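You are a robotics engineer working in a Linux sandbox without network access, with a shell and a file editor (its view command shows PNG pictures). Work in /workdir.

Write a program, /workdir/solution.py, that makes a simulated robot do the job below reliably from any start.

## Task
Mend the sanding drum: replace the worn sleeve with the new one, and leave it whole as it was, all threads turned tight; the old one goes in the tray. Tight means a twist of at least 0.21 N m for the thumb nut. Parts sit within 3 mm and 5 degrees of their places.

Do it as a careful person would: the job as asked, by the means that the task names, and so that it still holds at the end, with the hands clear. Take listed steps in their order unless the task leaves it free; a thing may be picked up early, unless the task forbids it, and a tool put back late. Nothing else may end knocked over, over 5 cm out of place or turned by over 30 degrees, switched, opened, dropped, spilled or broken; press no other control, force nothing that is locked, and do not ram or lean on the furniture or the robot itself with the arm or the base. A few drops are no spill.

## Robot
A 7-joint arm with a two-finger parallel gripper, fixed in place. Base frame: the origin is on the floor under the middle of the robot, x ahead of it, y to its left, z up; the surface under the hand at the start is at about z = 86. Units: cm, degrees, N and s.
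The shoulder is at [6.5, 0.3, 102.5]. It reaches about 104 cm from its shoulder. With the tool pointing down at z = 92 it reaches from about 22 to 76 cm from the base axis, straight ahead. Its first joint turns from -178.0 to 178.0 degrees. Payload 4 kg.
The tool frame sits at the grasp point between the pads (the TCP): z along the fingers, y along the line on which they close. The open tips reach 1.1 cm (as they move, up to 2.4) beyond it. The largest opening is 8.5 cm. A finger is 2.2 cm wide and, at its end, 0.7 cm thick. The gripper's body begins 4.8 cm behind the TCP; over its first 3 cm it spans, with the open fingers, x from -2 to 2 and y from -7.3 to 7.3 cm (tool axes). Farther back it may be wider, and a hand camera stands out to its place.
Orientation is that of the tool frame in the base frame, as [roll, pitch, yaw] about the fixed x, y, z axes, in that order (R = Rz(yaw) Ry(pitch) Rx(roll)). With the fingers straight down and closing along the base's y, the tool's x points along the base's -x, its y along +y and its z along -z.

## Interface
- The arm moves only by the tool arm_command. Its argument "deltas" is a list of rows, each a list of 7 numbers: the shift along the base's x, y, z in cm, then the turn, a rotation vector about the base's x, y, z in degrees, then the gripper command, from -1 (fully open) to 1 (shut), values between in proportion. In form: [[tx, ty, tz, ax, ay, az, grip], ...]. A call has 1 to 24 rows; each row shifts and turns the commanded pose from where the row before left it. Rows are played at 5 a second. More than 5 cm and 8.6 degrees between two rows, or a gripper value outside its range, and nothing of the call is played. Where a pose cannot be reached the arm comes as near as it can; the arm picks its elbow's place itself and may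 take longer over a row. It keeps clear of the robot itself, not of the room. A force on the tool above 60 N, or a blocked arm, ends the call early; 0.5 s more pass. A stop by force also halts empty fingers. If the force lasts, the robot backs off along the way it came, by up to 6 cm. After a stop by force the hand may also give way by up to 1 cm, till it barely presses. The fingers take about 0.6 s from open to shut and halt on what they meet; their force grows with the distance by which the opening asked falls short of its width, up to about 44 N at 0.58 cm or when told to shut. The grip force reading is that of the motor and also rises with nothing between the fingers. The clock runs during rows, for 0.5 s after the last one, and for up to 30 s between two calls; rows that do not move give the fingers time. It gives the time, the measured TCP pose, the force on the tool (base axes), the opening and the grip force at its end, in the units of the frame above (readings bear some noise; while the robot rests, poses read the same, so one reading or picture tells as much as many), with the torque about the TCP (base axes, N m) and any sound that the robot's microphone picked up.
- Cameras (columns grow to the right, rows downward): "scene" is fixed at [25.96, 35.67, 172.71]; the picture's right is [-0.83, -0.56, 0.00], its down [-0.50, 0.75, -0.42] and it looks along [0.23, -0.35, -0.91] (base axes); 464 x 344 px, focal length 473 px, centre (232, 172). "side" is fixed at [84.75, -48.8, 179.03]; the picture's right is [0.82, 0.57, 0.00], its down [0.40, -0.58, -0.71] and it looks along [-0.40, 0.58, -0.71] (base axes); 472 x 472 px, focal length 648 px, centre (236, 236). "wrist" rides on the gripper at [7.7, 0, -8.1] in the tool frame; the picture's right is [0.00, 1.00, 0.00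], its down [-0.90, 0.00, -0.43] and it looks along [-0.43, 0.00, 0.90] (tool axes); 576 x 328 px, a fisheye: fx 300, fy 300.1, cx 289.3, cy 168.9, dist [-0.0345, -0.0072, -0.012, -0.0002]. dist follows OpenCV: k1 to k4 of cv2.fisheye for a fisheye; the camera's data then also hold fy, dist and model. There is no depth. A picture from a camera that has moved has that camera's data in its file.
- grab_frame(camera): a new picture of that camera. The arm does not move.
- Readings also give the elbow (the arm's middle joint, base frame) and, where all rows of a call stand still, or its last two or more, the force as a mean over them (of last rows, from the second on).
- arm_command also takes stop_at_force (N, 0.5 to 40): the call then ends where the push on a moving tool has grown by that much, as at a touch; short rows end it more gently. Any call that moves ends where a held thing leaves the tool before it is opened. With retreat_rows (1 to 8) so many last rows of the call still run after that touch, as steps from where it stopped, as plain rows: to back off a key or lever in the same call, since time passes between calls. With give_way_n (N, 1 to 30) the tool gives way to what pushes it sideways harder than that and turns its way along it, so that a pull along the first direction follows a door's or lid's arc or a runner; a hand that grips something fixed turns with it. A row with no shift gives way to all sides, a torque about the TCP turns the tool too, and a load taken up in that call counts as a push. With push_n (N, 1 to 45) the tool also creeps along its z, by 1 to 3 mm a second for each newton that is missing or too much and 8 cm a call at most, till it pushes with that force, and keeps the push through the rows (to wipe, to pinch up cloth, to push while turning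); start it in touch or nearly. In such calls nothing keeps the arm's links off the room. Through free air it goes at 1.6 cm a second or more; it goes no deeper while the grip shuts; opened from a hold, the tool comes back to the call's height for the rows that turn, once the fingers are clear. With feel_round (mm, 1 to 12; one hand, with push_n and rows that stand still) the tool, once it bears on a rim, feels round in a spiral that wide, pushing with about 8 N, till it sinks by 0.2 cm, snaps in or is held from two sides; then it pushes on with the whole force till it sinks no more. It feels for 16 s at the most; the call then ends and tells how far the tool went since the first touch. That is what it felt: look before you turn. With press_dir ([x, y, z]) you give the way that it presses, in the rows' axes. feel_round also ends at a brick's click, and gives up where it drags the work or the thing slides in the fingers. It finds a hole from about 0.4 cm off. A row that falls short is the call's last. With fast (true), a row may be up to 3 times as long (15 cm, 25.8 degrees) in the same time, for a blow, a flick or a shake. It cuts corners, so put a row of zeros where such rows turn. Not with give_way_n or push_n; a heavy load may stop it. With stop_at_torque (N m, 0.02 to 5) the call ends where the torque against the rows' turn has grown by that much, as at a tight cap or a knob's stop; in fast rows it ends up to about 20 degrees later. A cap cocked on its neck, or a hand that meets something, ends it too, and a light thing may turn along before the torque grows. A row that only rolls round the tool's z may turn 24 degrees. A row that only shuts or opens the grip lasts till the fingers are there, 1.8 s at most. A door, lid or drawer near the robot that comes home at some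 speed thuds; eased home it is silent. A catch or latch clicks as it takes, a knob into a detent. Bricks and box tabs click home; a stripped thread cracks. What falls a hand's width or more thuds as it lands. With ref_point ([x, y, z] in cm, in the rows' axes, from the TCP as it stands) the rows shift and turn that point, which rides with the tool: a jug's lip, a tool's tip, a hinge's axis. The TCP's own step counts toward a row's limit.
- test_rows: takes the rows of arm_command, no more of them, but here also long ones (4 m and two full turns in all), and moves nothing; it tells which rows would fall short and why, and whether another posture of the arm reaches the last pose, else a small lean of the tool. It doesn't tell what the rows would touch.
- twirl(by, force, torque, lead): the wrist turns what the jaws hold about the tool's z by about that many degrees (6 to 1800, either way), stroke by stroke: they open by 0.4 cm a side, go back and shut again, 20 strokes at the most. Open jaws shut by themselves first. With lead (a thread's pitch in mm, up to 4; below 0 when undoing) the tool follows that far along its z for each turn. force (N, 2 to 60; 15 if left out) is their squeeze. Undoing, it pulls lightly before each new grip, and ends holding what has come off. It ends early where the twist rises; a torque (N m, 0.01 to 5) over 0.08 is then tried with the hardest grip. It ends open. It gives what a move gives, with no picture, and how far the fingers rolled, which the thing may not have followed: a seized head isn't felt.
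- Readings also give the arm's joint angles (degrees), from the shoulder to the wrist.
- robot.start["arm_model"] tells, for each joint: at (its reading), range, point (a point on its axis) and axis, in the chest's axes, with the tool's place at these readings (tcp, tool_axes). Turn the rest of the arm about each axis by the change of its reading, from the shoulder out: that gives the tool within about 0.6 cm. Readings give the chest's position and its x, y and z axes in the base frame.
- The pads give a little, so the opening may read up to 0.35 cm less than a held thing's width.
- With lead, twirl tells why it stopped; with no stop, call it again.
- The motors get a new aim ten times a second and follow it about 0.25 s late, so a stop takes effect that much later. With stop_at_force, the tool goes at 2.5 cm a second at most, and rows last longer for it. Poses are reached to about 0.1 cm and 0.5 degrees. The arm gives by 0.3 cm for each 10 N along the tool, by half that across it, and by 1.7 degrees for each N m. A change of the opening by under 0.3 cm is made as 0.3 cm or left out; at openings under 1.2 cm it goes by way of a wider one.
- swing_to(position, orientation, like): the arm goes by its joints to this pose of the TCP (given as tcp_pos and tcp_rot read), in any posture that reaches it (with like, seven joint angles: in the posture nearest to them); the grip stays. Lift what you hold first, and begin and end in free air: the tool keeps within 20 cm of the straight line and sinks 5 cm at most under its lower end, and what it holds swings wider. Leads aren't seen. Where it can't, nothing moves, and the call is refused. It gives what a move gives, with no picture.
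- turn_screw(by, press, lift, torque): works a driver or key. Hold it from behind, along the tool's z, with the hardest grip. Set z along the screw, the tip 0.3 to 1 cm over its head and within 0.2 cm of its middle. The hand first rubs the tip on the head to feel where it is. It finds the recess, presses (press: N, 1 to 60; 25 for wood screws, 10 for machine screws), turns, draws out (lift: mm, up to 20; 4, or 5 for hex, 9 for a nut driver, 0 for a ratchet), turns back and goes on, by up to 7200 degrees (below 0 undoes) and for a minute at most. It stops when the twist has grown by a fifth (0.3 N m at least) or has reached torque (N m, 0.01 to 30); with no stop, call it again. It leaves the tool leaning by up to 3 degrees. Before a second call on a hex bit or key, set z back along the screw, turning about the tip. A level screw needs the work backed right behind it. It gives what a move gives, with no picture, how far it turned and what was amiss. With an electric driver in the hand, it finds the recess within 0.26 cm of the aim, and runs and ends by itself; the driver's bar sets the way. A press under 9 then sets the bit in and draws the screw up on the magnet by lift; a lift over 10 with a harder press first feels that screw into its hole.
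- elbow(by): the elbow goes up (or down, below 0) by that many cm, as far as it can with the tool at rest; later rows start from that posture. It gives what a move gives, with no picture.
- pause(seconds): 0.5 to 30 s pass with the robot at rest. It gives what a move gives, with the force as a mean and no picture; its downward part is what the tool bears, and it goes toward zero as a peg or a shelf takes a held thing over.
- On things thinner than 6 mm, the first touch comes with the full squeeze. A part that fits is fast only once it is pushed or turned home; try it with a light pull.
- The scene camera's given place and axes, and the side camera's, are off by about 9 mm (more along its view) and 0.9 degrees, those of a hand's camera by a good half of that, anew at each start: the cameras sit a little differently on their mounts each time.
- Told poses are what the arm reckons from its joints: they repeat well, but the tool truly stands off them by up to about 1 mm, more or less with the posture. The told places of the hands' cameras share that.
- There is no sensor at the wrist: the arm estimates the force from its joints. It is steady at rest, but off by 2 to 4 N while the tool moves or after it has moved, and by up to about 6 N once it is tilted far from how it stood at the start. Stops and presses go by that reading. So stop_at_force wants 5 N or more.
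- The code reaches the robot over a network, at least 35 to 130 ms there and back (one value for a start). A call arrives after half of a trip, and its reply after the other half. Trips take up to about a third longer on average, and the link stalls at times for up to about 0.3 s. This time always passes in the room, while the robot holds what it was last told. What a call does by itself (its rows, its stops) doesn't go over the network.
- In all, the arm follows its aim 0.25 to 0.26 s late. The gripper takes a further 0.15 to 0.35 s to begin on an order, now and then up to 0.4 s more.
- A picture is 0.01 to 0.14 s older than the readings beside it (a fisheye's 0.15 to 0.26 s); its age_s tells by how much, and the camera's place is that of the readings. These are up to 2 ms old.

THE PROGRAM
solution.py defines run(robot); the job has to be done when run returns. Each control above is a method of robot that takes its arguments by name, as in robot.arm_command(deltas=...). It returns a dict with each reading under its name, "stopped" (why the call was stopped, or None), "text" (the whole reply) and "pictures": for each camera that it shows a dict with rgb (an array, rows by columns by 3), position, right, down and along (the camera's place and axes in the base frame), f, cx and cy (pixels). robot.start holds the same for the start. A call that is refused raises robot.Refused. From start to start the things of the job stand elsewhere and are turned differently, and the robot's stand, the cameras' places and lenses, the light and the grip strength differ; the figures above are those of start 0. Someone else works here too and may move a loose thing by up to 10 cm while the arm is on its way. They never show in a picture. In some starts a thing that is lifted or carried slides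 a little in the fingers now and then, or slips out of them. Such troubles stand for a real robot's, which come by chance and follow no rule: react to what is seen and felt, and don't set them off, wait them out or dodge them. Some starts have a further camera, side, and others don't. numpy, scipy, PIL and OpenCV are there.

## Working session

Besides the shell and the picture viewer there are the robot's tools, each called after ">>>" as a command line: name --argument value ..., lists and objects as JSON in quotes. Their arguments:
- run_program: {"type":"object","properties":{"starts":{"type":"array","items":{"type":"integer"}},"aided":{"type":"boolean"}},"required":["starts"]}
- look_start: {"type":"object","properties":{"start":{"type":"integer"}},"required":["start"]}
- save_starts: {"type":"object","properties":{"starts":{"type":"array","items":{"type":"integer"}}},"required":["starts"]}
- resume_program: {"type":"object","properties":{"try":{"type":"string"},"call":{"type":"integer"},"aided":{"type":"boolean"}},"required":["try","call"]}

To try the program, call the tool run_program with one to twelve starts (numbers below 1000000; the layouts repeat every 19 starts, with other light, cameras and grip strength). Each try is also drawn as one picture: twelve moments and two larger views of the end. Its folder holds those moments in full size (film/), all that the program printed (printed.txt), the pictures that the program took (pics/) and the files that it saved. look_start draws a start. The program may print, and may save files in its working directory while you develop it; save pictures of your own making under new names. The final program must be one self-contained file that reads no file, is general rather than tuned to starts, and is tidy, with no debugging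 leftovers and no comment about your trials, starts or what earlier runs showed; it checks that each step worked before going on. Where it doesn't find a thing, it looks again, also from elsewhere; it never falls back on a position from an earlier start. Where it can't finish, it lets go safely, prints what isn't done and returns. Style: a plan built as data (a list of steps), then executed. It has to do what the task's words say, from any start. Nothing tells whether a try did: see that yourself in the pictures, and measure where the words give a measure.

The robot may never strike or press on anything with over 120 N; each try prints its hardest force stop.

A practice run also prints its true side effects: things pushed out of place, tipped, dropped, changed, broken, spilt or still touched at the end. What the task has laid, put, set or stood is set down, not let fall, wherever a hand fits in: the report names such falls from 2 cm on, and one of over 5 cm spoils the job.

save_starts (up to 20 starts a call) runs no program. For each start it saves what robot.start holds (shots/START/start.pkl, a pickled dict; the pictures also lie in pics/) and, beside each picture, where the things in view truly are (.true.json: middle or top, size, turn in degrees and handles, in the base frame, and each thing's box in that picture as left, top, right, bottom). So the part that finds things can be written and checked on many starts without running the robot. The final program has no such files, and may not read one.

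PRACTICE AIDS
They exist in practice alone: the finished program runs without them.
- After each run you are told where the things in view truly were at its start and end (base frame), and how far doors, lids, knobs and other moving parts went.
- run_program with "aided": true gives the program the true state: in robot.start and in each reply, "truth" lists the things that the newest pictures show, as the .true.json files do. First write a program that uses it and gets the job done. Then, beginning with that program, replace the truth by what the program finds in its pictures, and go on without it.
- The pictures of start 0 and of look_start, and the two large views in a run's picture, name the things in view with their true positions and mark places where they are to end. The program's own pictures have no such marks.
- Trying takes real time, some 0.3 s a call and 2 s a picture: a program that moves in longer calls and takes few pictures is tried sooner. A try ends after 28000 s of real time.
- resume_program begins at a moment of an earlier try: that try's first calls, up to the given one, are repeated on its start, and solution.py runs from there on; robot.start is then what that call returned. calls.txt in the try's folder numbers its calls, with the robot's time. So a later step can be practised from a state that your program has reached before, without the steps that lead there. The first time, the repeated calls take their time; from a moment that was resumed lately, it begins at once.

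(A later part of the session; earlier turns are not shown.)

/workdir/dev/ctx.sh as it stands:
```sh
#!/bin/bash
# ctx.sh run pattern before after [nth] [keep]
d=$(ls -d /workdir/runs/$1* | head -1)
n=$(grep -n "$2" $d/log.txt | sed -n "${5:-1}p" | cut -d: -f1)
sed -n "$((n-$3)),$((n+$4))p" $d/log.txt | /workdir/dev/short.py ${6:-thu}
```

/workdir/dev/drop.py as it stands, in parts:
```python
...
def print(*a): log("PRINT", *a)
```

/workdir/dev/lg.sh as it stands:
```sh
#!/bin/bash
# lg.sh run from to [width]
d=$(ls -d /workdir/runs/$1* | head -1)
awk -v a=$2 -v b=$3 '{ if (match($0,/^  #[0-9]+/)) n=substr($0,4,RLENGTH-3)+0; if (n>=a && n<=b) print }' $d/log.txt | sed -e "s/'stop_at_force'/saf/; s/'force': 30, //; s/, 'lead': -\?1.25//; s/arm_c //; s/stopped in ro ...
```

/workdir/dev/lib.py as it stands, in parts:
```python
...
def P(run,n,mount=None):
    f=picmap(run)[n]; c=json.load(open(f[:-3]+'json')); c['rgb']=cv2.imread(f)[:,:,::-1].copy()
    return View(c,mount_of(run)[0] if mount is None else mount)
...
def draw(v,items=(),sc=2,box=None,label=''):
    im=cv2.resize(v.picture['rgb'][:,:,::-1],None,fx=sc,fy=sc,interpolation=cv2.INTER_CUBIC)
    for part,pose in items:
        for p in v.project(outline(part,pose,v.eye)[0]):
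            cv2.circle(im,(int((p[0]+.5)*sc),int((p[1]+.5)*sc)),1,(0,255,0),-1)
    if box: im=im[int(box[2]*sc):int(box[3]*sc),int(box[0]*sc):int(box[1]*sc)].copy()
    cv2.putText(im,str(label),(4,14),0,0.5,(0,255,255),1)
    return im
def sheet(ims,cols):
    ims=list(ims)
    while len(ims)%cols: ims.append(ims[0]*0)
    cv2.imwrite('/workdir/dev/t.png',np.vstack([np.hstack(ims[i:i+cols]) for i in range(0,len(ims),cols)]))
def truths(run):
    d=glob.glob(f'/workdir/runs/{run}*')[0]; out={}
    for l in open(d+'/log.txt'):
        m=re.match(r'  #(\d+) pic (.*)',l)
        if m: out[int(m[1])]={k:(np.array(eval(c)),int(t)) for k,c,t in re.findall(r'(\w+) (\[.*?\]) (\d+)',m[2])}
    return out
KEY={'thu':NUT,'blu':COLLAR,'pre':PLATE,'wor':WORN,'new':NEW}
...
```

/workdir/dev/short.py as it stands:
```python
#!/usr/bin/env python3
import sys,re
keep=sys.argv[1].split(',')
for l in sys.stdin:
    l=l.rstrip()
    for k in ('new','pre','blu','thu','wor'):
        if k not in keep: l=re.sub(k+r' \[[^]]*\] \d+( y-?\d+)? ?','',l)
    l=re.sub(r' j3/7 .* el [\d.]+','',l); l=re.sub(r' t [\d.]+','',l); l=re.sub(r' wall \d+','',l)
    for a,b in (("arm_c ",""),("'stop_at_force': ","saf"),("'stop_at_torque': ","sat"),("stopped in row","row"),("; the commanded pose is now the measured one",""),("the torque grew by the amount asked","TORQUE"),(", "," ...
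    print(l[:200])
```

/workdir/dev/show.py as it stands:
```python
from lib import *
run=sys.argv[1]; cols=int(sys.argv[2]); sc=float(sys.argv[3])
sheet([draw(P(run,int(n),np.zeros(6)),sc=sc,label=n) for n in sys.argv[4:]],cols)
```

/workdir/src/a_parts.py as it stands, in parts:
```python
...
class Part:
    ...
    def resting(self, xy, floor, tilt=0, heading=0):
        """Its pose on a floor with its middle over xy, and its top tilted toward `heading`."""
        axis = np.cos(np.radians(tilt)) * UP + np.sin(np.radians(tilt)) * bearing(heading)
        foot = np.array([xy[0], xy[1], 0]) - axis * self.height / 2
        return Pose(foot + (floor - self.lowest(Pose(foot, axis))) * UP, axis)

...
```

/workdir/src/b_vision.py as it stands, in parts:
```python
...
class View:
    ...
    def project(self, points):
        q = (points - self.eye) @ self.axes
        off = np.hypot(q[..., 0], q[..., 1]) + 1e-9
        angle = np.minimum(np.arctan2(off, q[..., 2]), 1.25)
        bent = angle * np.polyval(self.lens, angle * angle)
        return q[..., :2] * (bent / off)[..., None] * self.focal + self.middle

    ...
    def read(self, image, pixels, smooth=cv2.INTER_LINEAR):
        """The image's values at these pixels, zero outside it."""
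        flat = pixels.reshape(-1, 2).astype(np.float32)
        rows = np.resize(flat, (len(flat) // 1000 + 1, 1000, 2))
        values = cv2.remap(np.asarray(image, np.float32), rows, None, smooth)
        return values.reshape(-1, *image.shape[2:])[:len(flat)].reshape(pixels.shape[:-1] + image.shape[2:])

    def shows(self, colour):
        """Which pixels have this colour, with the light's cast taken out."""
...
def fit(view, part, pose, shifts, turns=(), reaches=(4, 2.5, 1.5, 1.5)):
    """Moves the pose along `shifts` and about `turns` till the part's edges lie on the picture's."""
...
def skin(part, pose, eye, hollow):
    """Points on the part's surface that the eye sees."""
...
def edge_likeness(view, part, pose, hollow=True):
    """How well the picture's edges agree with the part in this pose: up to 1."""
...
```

View /workdir/dev/t.png

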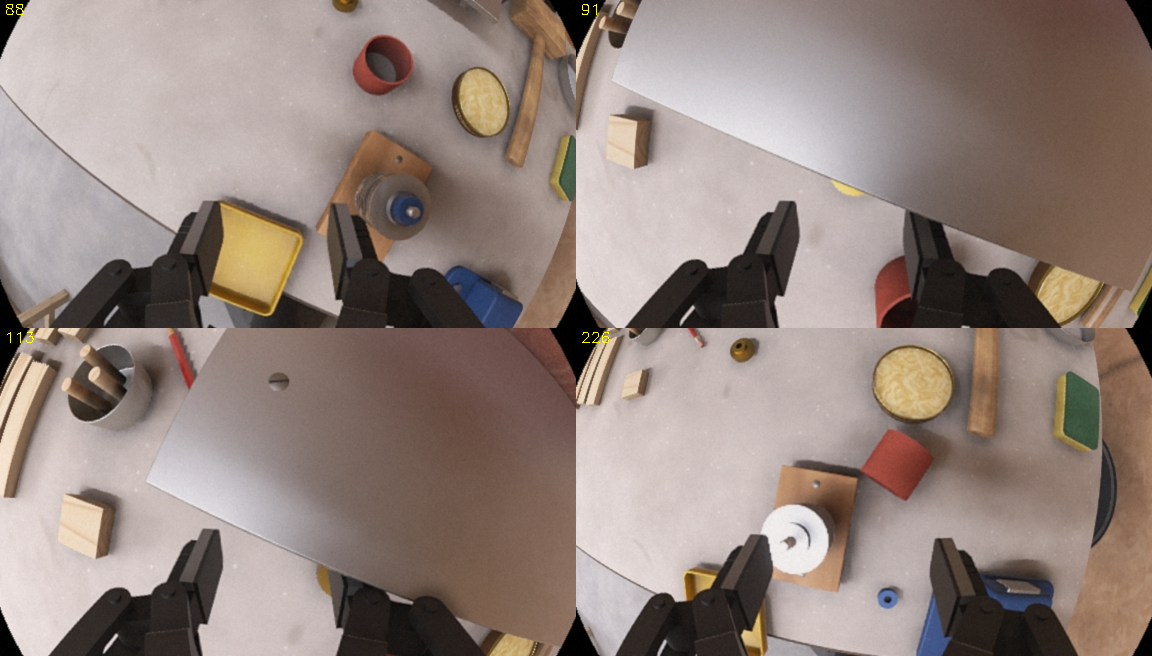

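```bash
cd /workdir && grep -c "held thing left\|slipped out" runs/01[0-5]*/log.txt | grep -v ":0"; for r in 015_start0 015_start10; do echo == $r; dev/ctx.sh $r "held thing left\|slipped out" 9 8 1 thu | cut -c1-170; done; grep -c SLID runs/01[3-5]*/log.txt | grep -v ":0"
```

```text
runs/013_start1/log.txt:3
runs/013_start6/log.txt:1
runs/015_start0/log.txt:2
runs/015_start10/log.txt:2
== 015_start0
 #275 [65.42,8.55,94.64] [9.8,0.7,82.7] F [0.9,-0.9,0.3] Tz 0.07 gap 4.72 0.0
 #276 {saf8} [65.41,8.53,88.67] [9.8,0.7,82.7] F [-0.7,-0.9,-0.5] Tz 0.08 gap 4.72 0.1
 #277 pic thu [65.4,8.5,86.9] 0 y105 
 #278 [65.42,8.53,88.69] [9.8,0.6,82.7] F [-0.5,-0.8,-0.3] Tz 0.08 gap 3.08 37.8
 #279 pic thu [65.4,8.5,87.0] 1 y104 
 #280 [65.36,8.52,90.2] [9.8,0.6,82.7] F [-2.3,-0.5,-2.6] Tz 0.0 gap 3.08 37.7
 #281 pic thu [65.4,8.5,88.5] 1 y104 
hold thumb nut steady 0.72 [ 0.05 -0.02 -0. ] free 0.73 [ 0.02 -0.02 0.04] -0.28 foot [65.38 8.53 87.51]
> thread_on thumb nut 
 #282 [65.36,8.53,100.89] [9.8,0.6,82.7] F [1.4,0.7,-2.1] Tz -0.12 gap 2.11 0.1 row 6: the held thing left the tool
PRINT start the thumb nut on its thread: the arm did not arrive (row 6: the held thing left the tool)
> start_nut
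> locate thumb nut
 #283 [65.36,8.51,100.92] [9.8,0.6,82.7] F [1.3,0.6,-2.2] Tz -0.11 gap 4.72 0.1
 #284 [65.34,8.53,105.23] [9.8,0.6,82.7] F [-1.1,-1.4,-0.5] Tz 0.02 gap 4.72 0.1
 #285 [61.82,8.14,107.41] [9.8,-25.2,8.3] F [0.2,-0.2,-1.7] Tz -0.03 gap 4.72 0.1
 #286 pic thu [60.0,10.4,87.8] 120 y65 
sight thumb nut 22 0.55 (array([59.63,10.25,87.31]),44,50)
== 015_start10
 #247 {saf8} [58.79,-17.78,88.66] [-9.8,0.0,11.5] F [-0.2,1.0,3.1] Tz 0.15 gap 4.81 0.1
 #248 pic thu [58.9,-17.8,86.9] 0 y131 
 #249 [58.79,-17.78,88.66] [-9.9,0.0,11.5] F [-0.5,0.8,2.7] Tz 0.14 gap 3.13 28.0
 #250 pic thu [58.9,-17.7,87.0] 1 y131 
 #251 [58.81,-17.76,90.19] [-9.8,0.0,11.5] F [-1.5,0.4,-0.8] Tz 0.12 gap 3.13 27.1
 #252 pic thu [58.9,-17.7,88.5] 1 y131 
hold thumb nut steady 0.59 [-0.03 -0.02 0. ] free 0.68 [-0.26 -0.  0.28] 0.55 foot [ 58.91 -17.63 87.53]
> thread_on thumb nut 
 #253 [58.82,-17.78,105.31] [-9.8,0.0,11.5] F [-0.8,-0.4,-0.1] Tz 0.17 gap 3.13 27.7
 #254 [53.67,2.85,105.33] [9.8,0.2,105.9] F [0.2,-2.2,0.3] Tz 0.18 gap 2.21 0.2 heard: thud | row 17: the held thing left the tool
PRINT start the thumb nut on its thread: the arm did not arrive (row 17: the held thing left the tool)
> start_nut
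> locate thumb nut
 #255 [53.66,2.86,105.33] [9.8,0.2,105.9] F [-0.2,-1.5,0.7] Tz 0.19 gap 4.81 0.0
 #256 [50.06,2.69,107.47] [9.9,-24.9,3.6] F [0.6,-0.4,0.6] Tz 0.24 gap 4.81 0.0
 #257 pic thu [49.0,-4.7,86.9] 180 y115 
sight thumb nut 22 0 None
 #258 [52.85,12.52,107.46] [-9.9,-25.1,14.7] F [-0.1,-1.4,0.3] Tz 0.29 gap 4.81 0.1
runs/013_start0/log.txt:3
runs/013_start1/log.txt:3
runs/013_start2/log.txt:2
runs/013_start5/log.txt:4
runs/013_start6/log.txt:2
runs/013_start7/log.txt:1
runs/013_start8/log.txt:1
runs/013_start9/log.txt:4
runs/015_start0/log.txt:1
runs/015_start10/log.txt:5
runs/015_start8/log.txt:1
```

```bash
cd /workdir && cat dev/short.py; for r in 013_start1 013_start6; do grep -B3 "held thing left" runs/$r/log.txt | grep -v "^  #.*pic" | cut -c1-110; done; dev/lg.sh 016_start0 402 476 | grep -v "^  #[0-9]* [\[{]" | dev/short.py blu | cut -c1-130
```

```text
#!/usr/bin/env python3
import sys,re
keep=sys.argv[1].split(',')
for l in sys.stdin:
    l=l.rstrip()
    for k in ('new','pre','blu','thu','wor'):
        if k not in keep: l=re.sub(k+r' \[[^]]*\] \d+( y-?\d+)? ?','',l)
    l=re.sub(r' j3/7 .* el [\d.]+','',l); l=re.sub(r' t [\d.]+','',l); l=re.sub(r' wall \d+','',l)
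    for a,b in (("arm_c ",""),("'stop_at_force': ","saf"),("'stop_at_torque': ","sat"),("stopped in row","row"),("; the commanded pose is now the measured one",""),("the torque grew by the amount asked","TORQUE"),(", ",","),("  "," "),("-179.","-9."),("179.","9."),("180.0","0")): l=l.replace(a,b)
    print(l[:200])
> set_down  wall 87920
  #107 arm_c  t 223.9 [52.51, 12.96, 105.17] [-179.8, -0.1, 15.6] F [-0.5, -0.2, -0.7] Tz -0.01 gap 2.11 33.6 
  #108 arm_c  t 226.4 [50.69, 34.11, 105.2] [-179.8, -0.1, 22.2] F [-0.3, -1.6, -0.3] Tz 0.08 gap 2.11 33.3 j3
  #109 arm_c {'stop_at_force': 12} t 231.6 [50.7, 34.13, 93.2] [-179.8, -0.1, 22.2] F [-0.5, 0.0, -0.6] Tz 0.2
PRINT take off the blue collar: the arm did not arrive (stopped in row 24: the held thing left the tool; the c
 #402 [54.77,-1.33,105.69] [-0,-9.8,80.8] F [-0.5,1.2,0.2] Tz -0.11 gap 1.25 0.1
DROP blue collar [ 54.77 -1.33 105.69] 10.0
> locate blue collar
 #403 [54.76,-1.33,105.69] [-0,-9.8,80.8] F [-0.5,1.2,0.2] Tz -0.1 gap 3.82 0.2
 #404 [51.23,-0.88,107.37] [9.9,-24.8,-1.2] F [-0.8,0.1,-1.2] Tz -0.17 gap 3.82 0.1
 #405 pic blu [55.6,-2.2,86.5] 180 y-18 
sight blue collar 22 0 None
 #406 [52.8,12.49,107.34] [9.9,-25.0,15.0] F [-0.8,-0.5,-0.5] Tz 0.01 gap 3.82 0.0
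 #407 pic blu [55.6,-2.2,86.5] 180 y-18 
sight blue collar 22 0.7 (array([55.62,-2.22,86.55]),0,0)
 #408 [55.49,-2.31,105.16] [-9.9,0.1,-2.5] F [0.0,0.3,-1.2] Tz -0.05 gap 3.82 0.0
 #410 pic blu [55.6,-2.2,86.5] 180 y-18 
sight blue collar 1.5 0 None
sight blue collar 12 0 None
 #411 [55.5,-2.27,105.24] [9.8,0.3,-2.5] F [-0.2,-0.6,-0.3] Tz 0.04 gap 3.82 0.1
 #412 [43.09,9.85,107.37] [9.7,-24.8,14.9] F [-0.1,-0.4,-1.8] Tz -0.07 gap 3.82 0.1
 #413 pic blu [55.6,-2.2,86.5] 180 y-18 
sight blue collar 22 0.49 (array([55.68,-2.2 ,86.55]),0,0)
 #414 [55.58,-2.32,105.22] [9.9,0.2,-2.6] F [-0.8,1.1,-0.1] Tz 0.0 gap 3.82 0.1
 #416 pic blu [55.6,-2.2,86.5] 180 y-18 
sight blue collar 1.5 0 None
sight blue collar 12 0.46 (array([49.64,-8.91,87.1 ]),90,112)
 #417 [55.57,-2.27,105.35] [9.9,0.2,-2.5] F [0.5,-0.4,-1.5] Tz -0.03 gap 3.82 0.0
 #418 [50.55,-7.79,105.28] [9.9,-31.7,-131.7] F [-0.4,-1.0,-0.9] Tz -0.05 gap 3.82 0.0
 #419 [50.55,-7.78,105.3] [9.9,-31.7,-131.6] F [-0.4,-1.0,-1.0] Tz -0.05 gap 3.82 0.1
 #421 pic blu [55.6,-2.2,86.5] 180 y-18 
sight blue collar 1.5 0 None
sight blue collar 12 0 None
 #422 [50.52,-7.76,105.19] [9.9,-31.6,-131.6] F [-0.2,-0.6,-1.6] Tz -0.13 gap 3.82 0.0
 #423 [61.75,14.24,107.32] [-9.9,-25.1,9.0] F [0.2,-0.7,0.5] Tz 0.0 gap 3.82 0.1
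 #424 [62.25,15.19,107.39] [9.9,-24.8,14.7] F [-1.2,0.3,-1.6] Tz -0.11 gap 3.82 0.0
 #425 pic blu [55.6,-2.2,86.5] 180 y-18 
sight blue collar 22 0 None
 #426 [45.15,33.17,107.42] [9.9,-24.8,39.9] F [0.5,0.0,-1.2] Tz -0.16 gap 3.82 0.2
 #427 pic blu [55.6,-2.2,86.5] 180 y-18 
sight blue collar 22 0 None
 #428 [56.47,-8.81,107.45] [9.8,-24.9,-9.9] F [-2.6,-0.7,-1.3] Tz 0.07 gap 3.82 0.1
 #429 pic blu [55.6,-2.2,86.5] 180 y-18 
sight blue collar 22 0.46 (array([ 49.44,-22.47, 87.1 ]),90,143)
 #430 [49.73,-23.3,105.35] [0,-15.7,122.6] F [0.2,0.4,-1.2] Tz 0.07 gap 3.82 0.0
 #431 [49.73,-23.3,105.34] [-0,-15.8,122.6] F [0.2,0.5,-1.1] Tz 0.06 gap 3.82 0.1
 #433 pic blu [55.6,-2.2,86.5] 180 y-18 
sight blue collar 1.5 0.44 (array([ 49.09,-22.27, 87.1 ]),90,143)
> pick_up blue collar 
grip [ 49.92 -22.91 88.84] -37.49 -15 90.0
 #434 [49.79,-23.28,94.84] [-0,-15.7,122.6] F [0.7,-0.4,1.4] Tz -0.02 gap 3.82 0.1
 #435 [49.74,-23.3,105.23] [-0,-15.7,122.6] F [-0.7,0.7,0.0] Tz -0.09 gap 3.82 0.1
 #436 [49.75,-22.85,105.2] [-0,10.8,-14.6] F [-0.2,-1.7,-0.2] Tz 0.0 gap 3.82 0.1
 #437 [49.79,-22.73,105.22] [9.9,15.0,-37.6] F [-0.2,-0.4,-0.1] Tz -0.11 gap 3.82 0.1
PRINT recover: the fingers do not get round the blue collar
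> locate blue collar
 #441 [49.88,-22.63,89.42] [-9.4,15.0,-37.1] F [-1.3,-0.4,0.8] Tz -0.06 gap 3.82 0.3
 #442 [49.88,-22.63,105.18] [-9.4,15.0,-37.2] F [0.5,-0.3,-1.4] Tz -0.14 gap 3.82 0.1
 #443 [49.44,-23.05,105.2] [-9.8,-20.8,97.0] F [0.3,-1.1,-0.6] Tz -0.09 gap 3.82 0.1
 #444 [49.35,-23.08,105.11] [-9.6,-24.1,108.0] F [0.7,-0.3,0.1] Tz -0.07 gap 3.82 0.0
 #446 pic blu [55.6,-2.2,86.5] 180 y-18 
sight blue collar 1.5 0.4 (array([ 49.17,-22.24, 87.1 ]),90,150)
> pick_up blue collar 
grip [ 50.08 -22.76 88.84] -29.84 -15 90.0
 #447 [49.37,-23.12,94.88] [-9.6,-24.1,108.0] F [-0.4,-0.4,-1.0] Tz -0.06 gap 3.82 0.2
 #448 [49.36,-23.13,105.25] [-9.6,-24.1,108.0] F [-0.3,0.0,-1.2] Tz -0.19 gap 3.82 0.1
 #449 [50.02,-22.67,105.25] [-9.5,14.9,-29.7] F [0.2,-0.6,-0.1] Tz -0.2 gap 3.82 0.1
 #450 [50.03,-22.63,105.28] [-9.4,14.9,-29.5] F [0.0,-0.6,-0.1] Tz -0.21 gap 3.82 0.0
 #454 [50.16,-22.52,89.55] [-9.3,14.9,-29.5] F [-0.3,-0.7,-1.7] Tz -0.13 gap 3.82 0.1
 #455 [50.16,-22.65,89.79] [-9.4,14.7,-29.6] F [1.1,-2.5,2.7] Tz -0.15 gap 1.25 0.6
 #456 [50.21,-22.61,89.81] [-9.0,14.6,-29.5] F [0.8,-2.2,4.6] Tz -0.18 gap 0.39 0.1
 #457 [50.22,-22.6,89.81] [-9.0,14.8,-29.4] F [0.9,-1.5,-1.3] Tz -0.16 gap 3.78 0.0
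PRINT recover: the fingers did not close on the blue collar
> locate blue collar
 #458 [50.22,-22.6,89.81] [-9.0,14.8,-29.4] F [0.9,-1.5,-1.3] Tz -0.16 gap 3.78 0.1
 #459 [50.19,-22.53,105.27] [-9.0,14.8,-29.4] F [-0.1,-1.7,-0.5] Tz -0.19 gap 3.78 0.0
 #460 [49.71,-23.27,105.23] [-9.6,-24.0,108.5] F [0.2,-1.1,0.4] Tz -0.16 gap 3.78 0.0
 #461 [49.66,-23.26,105.26] [-9.5,-24.0,108.3] F [1.0,-0.3,-0.7] Tz -0.16 gap 3.78 0.0
 #463 pic blu [55.6,-2.2,86.5] 180 y-18 
sight blue collar 1.5 0.41 (array([ 49.21,-22.35, 87.1 ]),90,139)
> pick_up blue collar 
grip [ 49.4 -22.65 88.82] -57.51 8 90.0
 #464 [49.7,-23.23,94.94] [-9.5,-24.0,108.3] F [-0.7,-0.4,0.2] Tz -0.07 gap 3.78 0.1
 #465 [49.69,-23.26,105.36] [-9.6,-24.0,108.3] F [0.2,-0.1,-2.4] Tz -0.12 gap 3.78 0.1
 #466 [49.47,-22.54,105.33] [-9.3,-10.2,-33.6] F [0.3,-1.2,-2.0] Tz -0.04 gap 3.78 0.0
 #467 [49.4,-22.41,105.34] [-9.0,-8.3,-57.0] F [0.5,-0.6,-1.7] Tz -0.16 gap 3.78 0.0
PRINT recover: the fingers do not get round the blue collar
> locate blue collar
 #471 [49.42,-22.38,89.82] [-9.0,-8.2,-57.0] F [-2.0,-0.1,-0.3] Tz -0.14 gap 3.78 0.1
 #472 [49.4,-22.37,105.24] [-9.0,-8.3,-57.0] F [-1.0,0.4,-2.0] Tz 0.01 gap 3.78 0.1
 #473 [49.13,-23.36,105.25] [-9.3,-22.7,81.3] F [0.2,-0.3,-0.9] Tz -0.01 gap 3.78 0.0
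 #474 [49.14,-23.44,105.26] [-9.3,-24.0,93.0] F [-1.2,-0.5,-0.7] Tz -0.17 gap 3.78 0.1
 #476 pic blu [55.6,-2.2,86.5] 180 y-18 
sight blue collar 1.5 0 None
sight blue collar 12 0.53 (array([49.75,-9.54,87.1 ]),90,2)
PRINT recover: there is no room for the hand at the blue collar
> locate blue collar
PRINT recover: there is no room for the hand at the blue collar
> locate blue collar
PRINT recover: there is no room for the hand at the blue collar
```

```bash
cd /workdir/dev && cat > t10.py <<'E'
from lib import *
ims=[]
for a in sys.argv[2:]:
    run,n,k=a.split(':'); n=int(n)
    v=P(run,n); c,t=truths(run)[n][k]; p=v.project(c); x,y=np.clip(p,[50,50],[526,278]).astype(int)
    part=KEY[k]
    m=cv2.resize((v.shows(part.colour)*255).astype(np.uint8)[y-50:y+50,x-50:x+50],(200,200),interpolation=cv2.INTER_NEAREST)
    ims.append(np.hstack([cv2.resize(draw(v,sc=1,label=f'{run[-2:]} {n} {t}'),(351,200)),draw(v,sc=2,box=(x-50,x+50,y-50,y+50)),np.dstack([m]*3)]))
    if t in (0,180) or t<3 or t>177:
        pose=part.resting(c,c[2]-part.height/2,0 if t<90 else 180); pose=fit(v,part,pose,np.eye(3)[:2])
        s=skin(part,pose,v.eye,True)
        print(a,'edge',round(edge_likeness(v,part,pose),2),'colour',round(v.read(v.shows(part.colour),v.project(s)).mean(),2),'tint',v.read(v.tint,v.project(s)).mean(0),v.read(v.rgb,v.project(s)).mean(0))
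sheet(ims,int(sys.argv[1]))
E
python3 t10.py 2 016_start0:405:blu 016_start0:410:blu 016_start0:416:blu 016_start0:425:blu 016_start0:433:blu 016_start0:476:blu
```

```text
016_start0:405:blu edge 0.2 colour 0.12 tint [ 0.13 -0.16] [162.71 130.58 103.68]
016_start0:410:blu edge -0.0 colour 0.0 tint [ 0.14 -0.13] [109.09  87.14  71.08]
016_start0:416:blu edge -0.05 colour 0.0 tint [ 0.13 -0.13] [121.62  97.25  79.36]
016_start0:425:blu edge 0.27 colour 0.43 tint [-0.04  0.11] [43.56 43.14 48.82]
016_start0:433:blu edge 0.25 colour 0.4 tint [0.05 0.03] [71.1  57.63 52.27]
016_start0:476:blu edge 0.0 colour 0.0 tint [0. 0.] [0. 0. 0.]
```

View /workdir/dev/t.png

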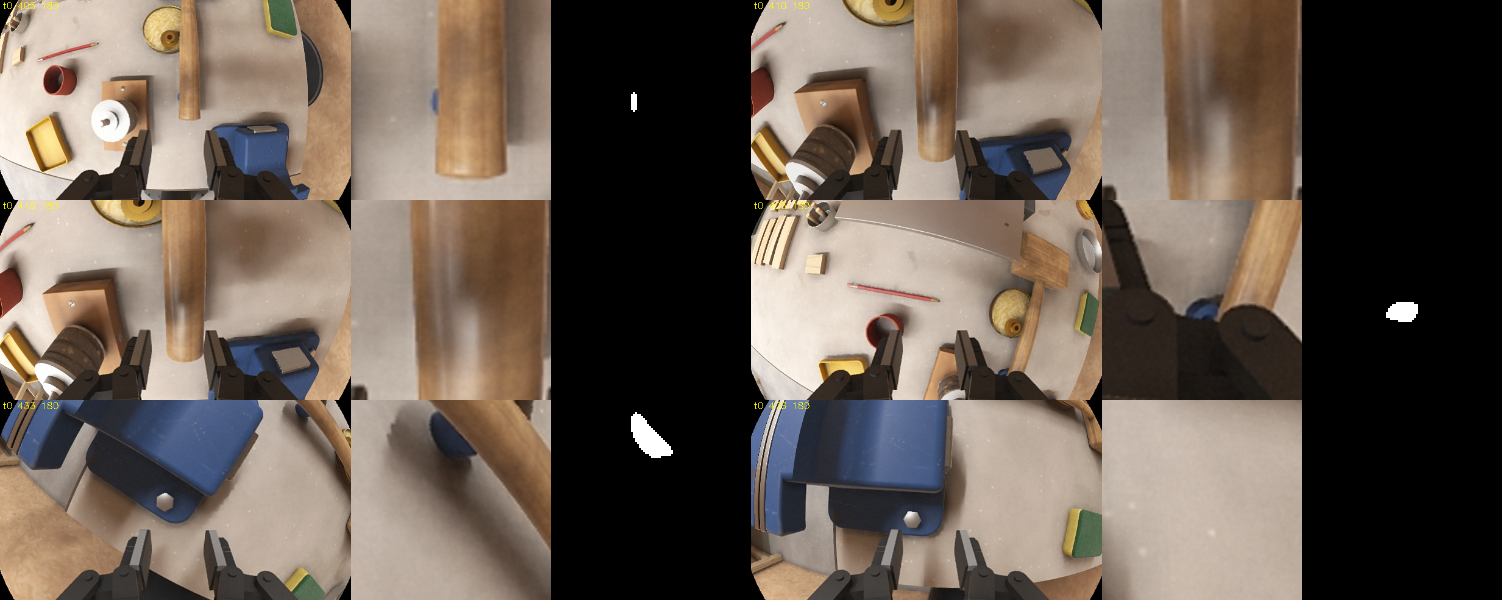

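```bash
cd /workdir && dev/lg.sh 016_start5 70 190 | dev/short.py thu | grep "^hold\|^spot\|^grip\|^sight\|PRINT\|^>" | cut -c1-150 | head -50; dev/lg.sh 016_start5 74 84 | dev/short.py thu | cut -c1-150
```

```text
hold thumb nut SLID 0.5 [-0.08 -0.01 0. ] free 0.74 [-0.31 -0.07 0.25] -0.36 foot [ 67.33  2.53 100.39]
> set_down 
spot [69.85 -8.57 86. ] 142.35 -0.36 -0.36
hold thumb nut steady 0.75 [0.03 0.05 0. ] free 0.75 [ 0.05 0.05 -0.02] -0.42 foot [69.71 -8.64 90.08]
> locate thumb nut
sight thumb nut 1.5 0.81 (array([69.61,-8.69,86.95]),0,0)
> pick_up thumb nut 
grip [69.38 -8.66 88.8 ] -7.79 8 0.0
hold thumb nut steady 0.67 [ 0.06 0.01 -0. ] free 0.67 [0.04 0.01 0.04] -0.24 foot [69.47 -8.82 87.4 ]
> set_down 
spot [69.85 -8.57 86. ] -7.65 8.0 8.0
hold thumb nut steady 0.64 [-0.03 0.04 -0. ] free 0.65 [-0.08 0.04 0.07] -0.26 foot [69.91 -8.62 90.02]
> locate thumb nut
sight thumb nut 1.5 0.83 (array([69.95,-8.47,86.95]),0,0)
> pick_up thumb nut 
grip [69.71 -8.44 88.8 ] -7.56 8 0.0
hold thumb nut steady 0.67 [ 0.02 -0.03 0. ] free 0.68 [-0.03 -0.02 0.08] -0.38 foot [69.88 -8.46 87.48]
> set_down 
spot [69.85 -8.57 86. ] -7.65 8.0 8.0
hold thumb nut steady 0.7 [-0.04 0.01 -0. ] free 0.71 [-0.08 0.01 0.06] -0.36 foot [69.92 -8.63 90.01]
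> locate thumb nut
sight thumb nut 1.5 0.84 (array([69.94,-8.61,86.95]),0,0)
> pick_up thumb nut 
grip [69.71 -8.58 88.8 ] -7.68 8 0.0
hold thumb nut steady 0.7 [ 0.01 -0.03 -0. ] free 0.71 [-0.01 -0.03 0.05] -0.35 foot [69.87 -8.63 87.55]
> set_down 
spot [69.85 -8.57 86. ] -7.65 8.0 8.0
hold thumb nut steady 0.7 [0.03 0.01 0. ] free 0.71 [-0.04 0.01 0.1 ] -0.31 foot [69.97 -8.62 90.04]
> locate thumb nut
sight thumb nut 1.5 0.82 (array([69.86,-8.62,86.95]),0,0)
> pick_up thumb nut 
grip [69.63 -8.59 88.8 ] -7.7 8 0.0
hold thumb nut steady 0.68 [-0.08 -0.01 -0. ] free 0.7 [-0.14 -0.01 0.09] -0.36 foot [69.8 -8.69 87.45]
> set_down 
spot [69.85 -8.57 86. ] -7.65 8.0 8.0
hold thumb nut steady 0.69 [0.04 0.  0. ] free 0.71 [-0.01 0.01 0.08] -0.59 foot [69.99 -8.57 89.97]
> locate thumb nut
sight thumb nut 1.5 0.83 (array([69.94,-8.63,86.95]),0,0)
> pick_up thumb nut 
grip [69.71 -8.59 88.8 ] -7.69 8 0.0
hold thumb nut steady 0.67 [ 0.03 -0.01 0. ] free 0.68 [-0.01 -0.01 0.07] -0.18 foot [69.85 -8.71 87.5 ]
> set_down 
spot [69.85 -8.57 86. ] -7.65 8.0 8.0
hold thumb nut steady 0.69 [-0.02 0.01 0. ] free 0.7 [-0.08 0.01 0.09] -0.23 foot [69.85 -8.61 89.95]
PRINT take: the thumb nut does not come to lie squarely in the hand
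 #74 [67.27,2.85,100.22] [9.8,-0.1,122.7] F [-0.7,1.3,-0.7] Tz -0.02 gap 4.28 0.1
 #75 [67.23,2.81,100.67] [0,0.1,-117.2] F [-0.7,1.7,-0.7] Tz -0.03 gap 4.28 0.0
 #76 [67.31,2.76,100.71] [-9.9,0.1,-117.2] F [1.4,0.2,-0.8] Tz 0.0 gap 3.08 37.0
 #77 [67.34,3.05,100.76] [9.7,0.0,123.0] F [3.5,3.3,-0.6] Tz -0.2 gap 3.04 43.9
 #78 {saf: 10} [67.34,3.05,100.76] [9.7,-0.2,123.1] F [0.2,2.0,-0.1] Tz -0.16 gap 3.04 44.0 row 5: FORCE
 #79 [67.23,2.78,100.78] [-0,0.2,122.6] F [-1.1,1.1,-1.3] Tz -0.06 gap 4.24 0.0
 #80 [67.24,2.81,100.93] [-9.9,0.2,-117.0] F [-1.7,1.5,0.5] Tz -0.13 gap 4.24 0.0
 #81 [67.32,2.77,100.94] [-9.8,0.2,-117.0] F [1.3,0.4,0.0] Tz -0.02 gap 3.04 36.9
 #82 [67.27,3.09,101.0] [9.7,-0.2,123.0] F [1.8,4.9,1.1] Tz -0.22 gap 3.04 37.1
 #83 {saf: 10} [67.22,2.8,102.31] [9.9,0.0,122.8] F [-1.6,0.9,-2.2] Tz 0.02 gap 3.04 37.3
 #84 [67.22,2.83,103.31] [9.9,0.0,122.8] F [-1.5,0.2,-1.8] Tz -0.11 gap 3.04 36.8
```

```bash
cd /workdir && dev/lg.sh 016_start3 411 565 | dev/short.py thu | grep "^hold\|^spot\|^grip\|^sight\|PRINT\|^patch\|pic" | cut -c1-130 | head -70
```

```text
 #411 pic thu [59.9,13.9,86.9] 0 y68 
 #413 pic thu [59.9,13.9,86.9] 0 y68 
 #417 pic thu [59.9,13.9,86.9] 0 y68 
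sight thumb nut 1.5 0.89 (array([59.84,13.77,86.95]),0,0)
> pick_up thumb nut 
grip [59.84 13.77 88.67] 59.36 0 0.0
 #420 pic thu [59.9,13.9,86.9] 0 y68 
 #422 pic thu [59.7,13.9,87.0] 7 y73 
 #424 pic thu [59.7,13.8,88.5] 7 y73 
hold thumb nut steady 0.73 [-0.05 0.  0. ] free 0.73 [-0.31 -0.01 0.23] 1.44 foot [59.74 13.66 87.47]
spot [47.89 1.91 86. ] 32.63 0.0 0.0
 #429 pic thu [48.1,2.3,91.0] 7 y46 
hold thumb nut steady 0.71 [ 0.05 -0.01 0. ] free 0.68 [ 0.04 0.  -0.03] 1.07 foot [48.04 2.18 90. ]
 #439 pic thu [47.9,2.4,86.9] 0 y46 
sight thumb nut 1.5 0.85 (array([47.89, 2.33,86.95]),0,0)
> pick_up thumb nut 
grip [47.89 2.33 88.67] 3.19 0 0.0
 #442 pic thu [54.7,6.4,86.9] 0 y47 
PRINT take: the thumb nut is no longer where it was
 #445 pic thu [54.7,6.4,86.9] 0 y47 
 #448 pic thu [54.7,6.4,86.9] 0 y47 
sight thumb nut 1.5 0 None
sight thumb nut 12 0.9 (array([54.67, 6.33,86.95]),0,0)
 #452 pic thu [54.7,6.4,86.9] 0 y47 
sight thumb nut 1.5 0.83 (array([54.69, 6.38,86.95]),0,0)
> pick_up thumb nut 
grip [54.69 6.38 88.67] -52.52 0 0.0
 #457 pic thu [54.7,6.4,86.9] 0 y47 
 #459 pic thu [54.8,6.6,87.0] 7 y51 
 #461 pic thu [54.8,6.6,88.4] 7 y51 
hold thumb nut steady 0.77 [0.  0.01 0. ] free 0.79 [-0.09 0.01 0.05] 1.43 foot [54.7  6.56 87.43]
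spot [47.89 1.91 86. ] -12.37 0.0 0.0
 #466 pic thu [48.1,2.2,91.0] 7 y91 
hold thumb nut steady 0.69 [-0.04 0.01 0. ] free 0.69 [-0.3 -0.01 0.2 ] 1.84 foot [48.08 2.09 90. ]
 #474 pic thu [48.2,2.3,86.9] 0 y91 
sight thumb nut 1.5 0.81 (array([48.18, 2.23,86.95]),0,0)
> pick_up thumb nut 
grip [48.18 2.23 88.67] -11.96 0 0.0
 #477 pic thu [48.2,2.3,86.9] 0 y91 
 #479 pic thu [48.3,2.4,87.0] 7 y91 
 #481 pic thu [48.2,2.5,88.5] 7 y91 
hold thumb nut steady 0.62 [ 0.  0.01 -0. ] free 0.61 [-0.01 0.01 0.03] -0.35 foot [48.16 2.32 87.43]
spot [47.89 1.91 86. ] 2.63 0.1 0.1
 #486 pic thu [48.1,2.3,91.0] 7 y106 
hold thumb nut steady 0.61 [-0.01 0.01 -0. ] free 0.67 [-0.34 -0.  0.25] 2.97 foot [48.08 2.17 89.97]
 #494 pic thu [48.1,2.5,86.9] 0 y106 
sight thumb nut 1.5 0.84 (array([48.08, 2.37,86.95]),0,0)
> pick_up thumb nut 
grip [48.08 2.37 88.67] 3.24 0 0.0
 #497 pic thu [48.1,2.5,86.9] 0 y106 
 #499 pic thu [48.1,2.6,87.1] 8 y107 
 #501 pic thu [48.0,2.6,88.5] 8 y107 
hold thumb nut steady 0.58 [-0.05 0.02 -0. ] free 0.65 [-0.1  0.09 0.03] 0.19 foot [47.98 2.48 87.46]
spot [47.89 1.91 86. ] 2.63 -0.0 -0.0
 #504 pic thu [48.1,2.3,91.1] 8 y106 
hold thumb nut steady 0.64 [ 0.01 0.02 -0. ] free 0.69 [-0.32 0.  0.28] 2.38 foot [48.05 2.12 90. ]
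 #512 pic thu [48.2,2.4,86.9] 0 y106 
sight thumb nut 1.5 0.85 (array([48.15, 2.35,86.95]),0,0)
> pick_up thumb nut 
grip [48.15 2.35 88.67] 3.2 0 0.0
 #515 pic thu [48.2,2.4,86.9] 0 y106 
 #517 pic thu [48.2,2.6,87.0] 7 y107 
 #519 pic thu [48.2,2.6,88.5] 7 y107 
hold thumb nut steady 0.68 [ 0.01 0.01 -0. ] free 0.69 [-0.06 0.02 0.07] 0.5 foot [48.13 2.42 87.45]
spot [47.89 1.91 86. ] 2.63 0.0 0.0
 #522 pic thu [48.1,2.3,91.1] 7 y106 
hold thumb nut steady 0.65 [-0.03 -0.04 0. ] free 0.65 [-0.05 -0.04 0. ] 0.32 foot [48.07 2.18 90.04]
 #530 pic thu [48.1,2.4,86.9] 0 y106 
sight thumb nut 1.5 0.83 (array([48.12, 2.33,86.95]),0,0)
> pick_up thumb nut 
```

```bash
cd /workdir && dev/lg.sh 016_start3 474 484 | dev/short.py thu | cut -c1-150;  dev/lg.sh 016_start3 392 411 | dev/short.py pre | cut -c1-170; cd dev; python3 show.py 016_start3 2 1 396 409 477 481
```

```text
 #474 pic thu [48.2,2.3,86.9] 0 y91 
sight thumb nut 1.5 0.81 (array([48.18, 2.23,86.95]),0,0)
> pick_up thumb nut 
grip [48.18 2.23 88.67] -11.96 0 0.0
 #475 [48.13,2.26,94.67] [-173.7,-6.4,-14.3] F [0.5,-1.4,-1.9] Tz 0.06 gap 4.62 0.1
 #476 {saf: 8} [48.18,2.25,88.56] [-173.7,-6.4,-14.3] F [2.1,-0.1,-1.9] Tz 0.09 gap 4.62 0.0
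 #477 pic thu [48.2,2.3,86.9] 0 y91 
 #478 [48.19,2.22,88.68] [-173.8,-6.5,-14.3] F [0.6,-1.0,0.6] Tz -0.01 gap 3.03 33.0
 #479 pic thu [48.3,2.4,87.0] 7 y91 
 #480 [48.17,2.28,90.1] [-173.7,-6.4,-14.3] F [2.0,-0.6,-3.0] Tz 0.01 gap 3.03 32.9
 #481 pic thu [48.2,2.5,88.5] 7 y91 
hold thumb nut steady 0.62 [ 0.  0.01 -0. ] free 0.61 [-0.01 0.01 0.03] -0.35 foot [48.16 2.32 87.43]
> set_down 
spot [47.89 1.91 86. ] 2.63 0.1 0.1
 #482 [48.17,2.23,105.12] [-173.7,-6.4,-14.3] F [1.3,-0.9,-2.6] Tz -0.05 gap 3.03 33.6
 #483 [48.15,2.13,105.13] [-173.8,-6.6,0.1] F [3.4,0.0,-2.1] Tz 0.09 gap 3.03 33.3
 #484 {saf: 12} [48.08,2.1,93.14] [-173.8,-6.6,0.1] F [1.8,0.0,0.2] Tz 0.14 gap 3.03 33.3
 #392 [43.83,13.05,105.5] [-9.5,-35.2,-27.1] F [2.2,-0.6,-0.1] Tz 0.05 gap 4.4 0.1
 #393 {saf: 12} [43.84,13.44,96.79] [-178.2,-35.6,-27.4] F [0.6,-1.0,1.6] Tz 0.22 gap 4.4 0.0 row 21: FORCE
 #394 {saf: 12} [43.93,13.81,96.56] [-177.0,-36.1,-27.9] F [-0.1,-1.1,1.8] Tz 0.23 gap 4.4 0.2 row 7: FORCE
 #395 {saf: 12} [43.98,14.15,96.28] [-175.6,-36.7,-28.3] F [0.4,0.3,2.0] Tz 0.13 gap 4.44 0.3 row 7: FORCE
 #396 {saf: 12} [44.01,14.53,95.97] [-174.4,-37.4,-28.7] F [0.5,-0.3,3.3] Tz 0.03 gap 4.48 0.5 row 8: FORCE
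 #397 {saf: 12} [44.0,14.66,95.69] [-173.9,-37.8,-29.0] F [-2.2,0.9,13.1] Tz 0.05 gap 4.59 6.4
PRINT recover: something is in the way
 #398 [43.88,14.66,95.75] [-173.9,-37.8,-29.0] F [2.5,-1.4,0.0] Tz 0.12 gap 6.25 0.1
> locate pressure plate
 #399 [43.87,14.66,95.74] [-173.9,-37.8,-29.0] F [2.7,-1.5,0.0] Tz 0.12 gap 4.44 0.1
 #400 [44.11,14.46,105.11] [-174.4,-37.2,-28.7] F [1.6,-1.2,-1.0] Tz -0.08 gap 4.44 0.0
PRINT recover: the arm did not arrive (it fell short)
> locate pressure plate
 #401 [43.9,13.33,105.24] [-174.4,-37.3,-28.6] F [2.6,-0.3,-0.6] Tz 0.02 gap 4.44 0.1
 #402 {saf: 12} [43.86,13.53,96.43] [-173.9,-37.5,-28.7] F [-0.7,0.5,2.8] Tz -0.08 gap 4.44 0.6 row 21: FORCE
 #403 {saf: 12} [43.89,13.7,96.32] [-173.2,-38.0,-29.2] F [1.3,-0.8,1.7] Tz -0.06 gap 4.44 0.7 row 7: FORCE
PRINT recover: something is in the way
> locate pressure plate
 #404 [43.89,13.7,96.32] [-173.2,-38.0,-29.2] F [1.7,-0.9,1.8] Tz -0.06 gap 4.44 0.9
 #405 {saf: 12} [43.89,13.94,96.12] [-172.0,-38.5,-29.6] F [0.1,0.1,0.8] Tz -0.14 gap 4.44 0.7 row 4: FORCE
 #406 {saf: 12} [43.91,14.25,95.24] [-171.7,-38.5,-29.4] F [1.4,3.4,1.8] Tz 0.28 gap 4.48 2.6
 #407 pic pre [41.8,13.1,89.4] 0 
sight pressure plate 1.5 0 None
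sight pressure plate 12 0 None
 #408 [43.98,13.91,105.16] [-172.1,-38.4,-29.7] F [1.6,-0.7,-1.2] Tz -0.09 gap 4.44 0.0
 #409 [41.41,11.79,107.4] [-172.7,-31.6,15.6] F [1.3,-1.5,-2.2] Tz 0.17 gap 4.44 0.1
 #410 pic pre [41.8,13.1,89.4] 0 
sight pressure plate 22 0.59 (array([48.11,13.28,86.65]),180,0)
PRINT recover: there is no room for the hand at the pressure plate
> locate pressure plate
PRINT recover: there is no room for the hand at the pressure plate
> locate pressure plate
PRINT recover: there is no room for the hand at the pressure plate
 #411 pic pre [41.8,13.1,89.4] 0 
RESULT False pressure plate 74Traceback (most recent call last):
  File "/workdir/dev/show.py", line 3, in <module>
    sheet([draw(P(run,int(n),np.zeros(6)),sc=sc,label=n) for n in sys.argv[4:]],cols)
                ~^^^^^^^^^^^^^^^^^^^^^^^^
  File "/workdir/dev/lib.py", line 16, in P
    f=picmap(run)[n]; c=json.load(open(f[:-3]+'json')); c['rgb']=cv2.imread(f)[:,:,::-1].copy()
      ~~~~~~~~~~~^^^
KeyError: 396
```

View /workdir/dev/t.png

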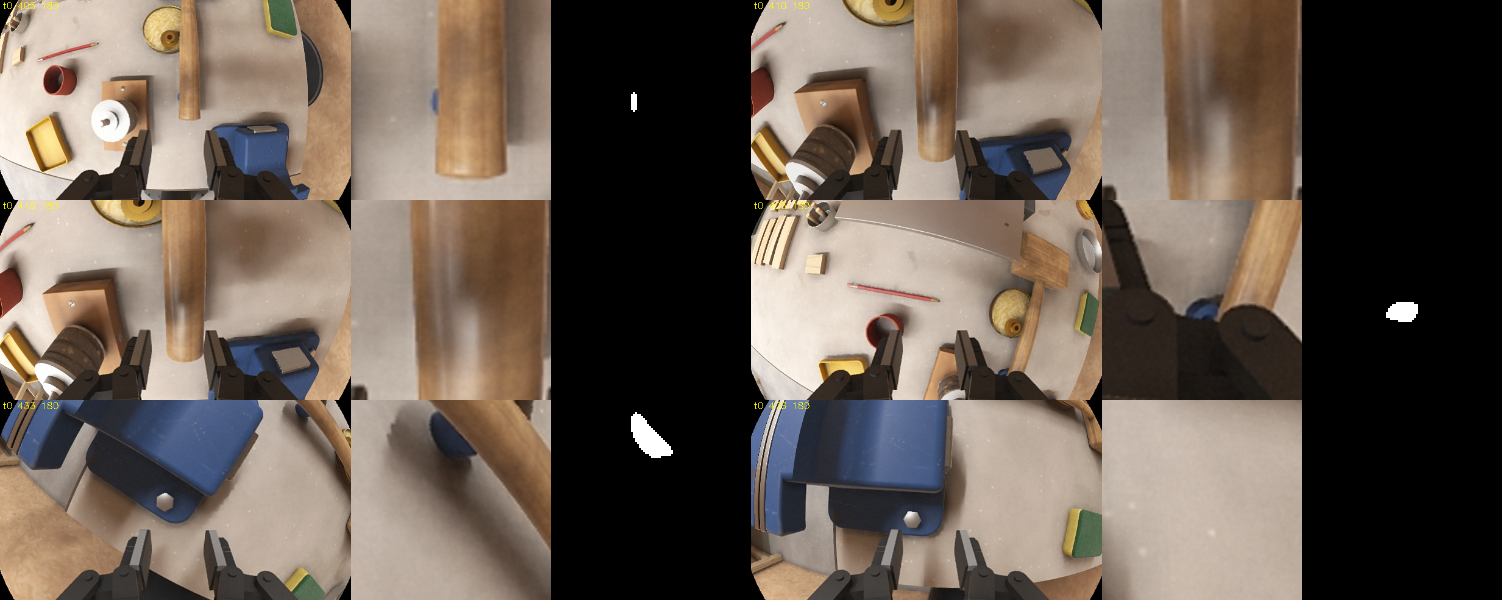

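```bash
cd /workdir && dev/lg.sh 016_start2 91 111 | dev/short.py thu | grep "^sight\|PRINT\|^patch\|pic\|^grip" | cut -c1-110|uniq; dev/lg.sh 016_start2 257 276 | dev/short.py pre | grep "^sight\|PRINT\|^patch\|pic\|^grip" | cut -c1-110 | uniq;  dev/lg.sh 016_start4 88 228 | dev/short.py thu | grep "^sight\|PRINT\|^patch\|pic\|^grip\|^spot" | cut -c1-110 | uniq
```

```text
 #94 pic thu [80.2,-42.7,1.6] 90 y-80 
sight thumb nut 22 0 None
 #96 pic thu [80.2,-42.7,1.6] 90 y-80 
sight thumb nut 22 0 None
 #98 pic thu [80.2,-42.7,1.6] 90 y-80 
sight thumb nut 22 0.44 (array([62.14,20.9 ,87.57]),90,112)
 #101 pic thu [80.2,-42.7,1.6] 90 y-80 
sight thumb nut 1.5 0 None
sight thumb nut 12 0 None
 #104 pic thu [80.2,-42.7,1.6] 90 y-80 
sight thumb nut 22 0 None
 #106 pic thu [80.2,-42.7,1.6] 90 y-80 
sight thumb nut 22 0 None
 #108 pic thu [80.2,-42.7,1.6] 90 y-80 
sight thumb nut 22 0 None
 #110 pic thu [80.2,-42.7,1.6] 90 y-80 
sight thumb nut 22 0.59 (array([41.21,13.46,87.57]),90,16)
PRINT recover: there is no room for the hand at the thumb nut
 #111 pic thu [80.2,-42.7,1.6] 90 y-80 
 #260 pic pre [62.6,9.6,88.4] 177 y21 
sight pressure plate 22 0.88 (array([62.67, 9.7 ,86.65]),180,0)
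 #263 pic pre [62.6,9.6,88.4] 177 y21 
sight pressure plate 1.5 0 None
sight pressure plate 12 0 None
 #266 pic pre [62.6,9.6,88.4] 177 y21 
sight pressure plate 22 0.79 (array([63.06, 9.33,86.65]),180,0)
 #269 pic pre [62.6,9.6,88.4] 177 y21 
sight pressure plate 1.5 0 None
sight pressure plate 12 0 None
 #272 pic pre [62.6,9.6,88.4] 177 y21 
sight pressure plate 22 0.66 (array([63.64, 9.54,86.65]),180,0)
 #275 pic pre [62.6,9.6,88.4] 177 y21 
sight pressure plate 1.5 0 None
sight pressure plate 12 0.41 (array([61.92, 1.42,86.65]),180,0)
PRINT recover: there is no room for the hand at the pressure plate
 #276 pic pre [62.6,9.6,88.4] 177 y21 
 #91 pic thu [68.6,1.7,86.9] 0 y143 
sight thumb nut 22 0.93 (array([68.42, 1.75,86.95]),0,0)
 #94 pic thu [68.6,1.7,86.9] 0 y143 
sight thumb nut 1.5 0 None
sight thumb nut 12 0.5 (array([58.22, 6.39,87.31]),44,159)
 #98 pic thu [68.6,1.7,86.9] 0 y143 
sight thumb nut 1.5 0 None
sight thumb nut 12 0.94 (array([68.56, 1.79,86.95]),0,0)
 #102 pic thu [68.6,1.7,86.9] 0 y143 
sight thumb nut 1.5 0 None
sight thumb nut 12 0.55 (array([58.36, 6.7 ,87.31]),44,151)
> pick_up thumb nut 
grip [58.14 6.82 89.23] 21.89 0 44.0
PRINT recover: the fingers did not close on the thumb nut
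 #115 pic thu [68.6,1.7,86.9] 0 y143 
sight thumb nut 1.5 0 None
sight thumb nut 12 0.94 (array([68.57, 1.72,86.95]),0,0)
 #119 pic thu [68.6,1.7,86.9] 0 y143 
sight thumb nut 1.5 0 None
sight thumb nut 12 0.58 (array([63.17,12.55,87.31]),44,-32)
 #123 pic thu [68.6,1.7,86.9] 0 y143 
sight thumb nut 1.5 0 None
patch [64.04 11.02]
> pick_up thumb nut 
grip [62.86 11.1 88.66] -4.24 45 0
PRINT recover: the fingers did not close on the thumb nut
 #136 pic thu [68.6,1.7,86.9] 0 y143 
sight thumb nut 1.5 0 None
sight thumb nut 12 0.8 (array([68.6 , 1.72,86.95]),0,0)
 #140 pic thu [68.6,1.7,86.9] 0 y143 
sight thumb nut 1.5 0.78 (array([68.58, 1.73,86.95]),0,0)
> pick_up thumb nut 
grip [68.58 1.73 88.67] -43.41 0 0.0
PRINT recover: the fingers do not get round the thumb nut
 #150 pic thu [68.6,1.7,86.9] 0 y143 
sight thumb nut 1.5 0 None
sight thumb nut 12 0.41 (array([63.83,12.93,87.31]),44,100)
 #154 pic thu [68.6,1.7,86.9] 0 y143 
sight thumb nut 1.5 0 None
patch [65.3 13. ]
 #156 pic thu [68.6,1.7,86.9] 0 y143 
sight thumb nut 1.5 0 None
patch [65.57 12.87]
> pick_up thumb nut 
grip [65.05 12.39 88.82] -137.8 -25 0
spot [56.86 24.02 86. ] -64.71 65 154.8
PRINT recover: the arm did not arrive (row 4: the held thing left the tool)
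 #173 pic thu [68.6,1.7,86.9] 0 y143 
sight thumb nut 22 0 None
patch [56.62 22.08]
 #176 pic thu [68.6,1.7,86.9] 0 y143 
sight thumb nut 1.5 0 None
patch [57.29 22.15]
> pick_up thumb nut 
grip [57.15 23.1 88.77] 98.36 -35 0
PRINT recover: the fingers do not get round the thumb nut
 #187 pic thu [68.6,1.7,86.9] 0 y143 
sight thumb nut 1.5 0 None
patch [57.36 22.41]
> pick_up thumb nut 
grip [56.76 23.17 88.77] 128.59 -35 0
spot [48.86 36.02 86. ] 85.05 75 144.8
PRINT recover: the thumb nut has slipped out of the fingers
 #200 pic thu [68.6,1.7,86.9] 0 y143 
 #203 pic thu [68.6,1.7,86.9] 0 y143 
 #206 pic thu [68.6,1.7,86.9] 0 y143 
sight thumb nut 22 0 None
patch [48.08 41.79]
 #209 pic thu [68.6,1.7,86.9] 0 y143 
sight thumb nut 1.5 0 None
patch [48.35 42.46]
> pick_up thumb nut 
grip [49.03 41.78 88.77] -44.92 -35 0
PRINT aside: the fingers do not get round the thumb nut
 #223 pic thu [68.6,1.7,86.9] 0 y143 
 #227 pic thu [68.6,1.7,86.9] 0 y143 
sight thumb nut 1.5 0 None
sight thumb nut 12 0.57 (array([39.23,44.99,87.31]),44,176)
PRINT aside: there is no room for the hand at the thumb nut
```

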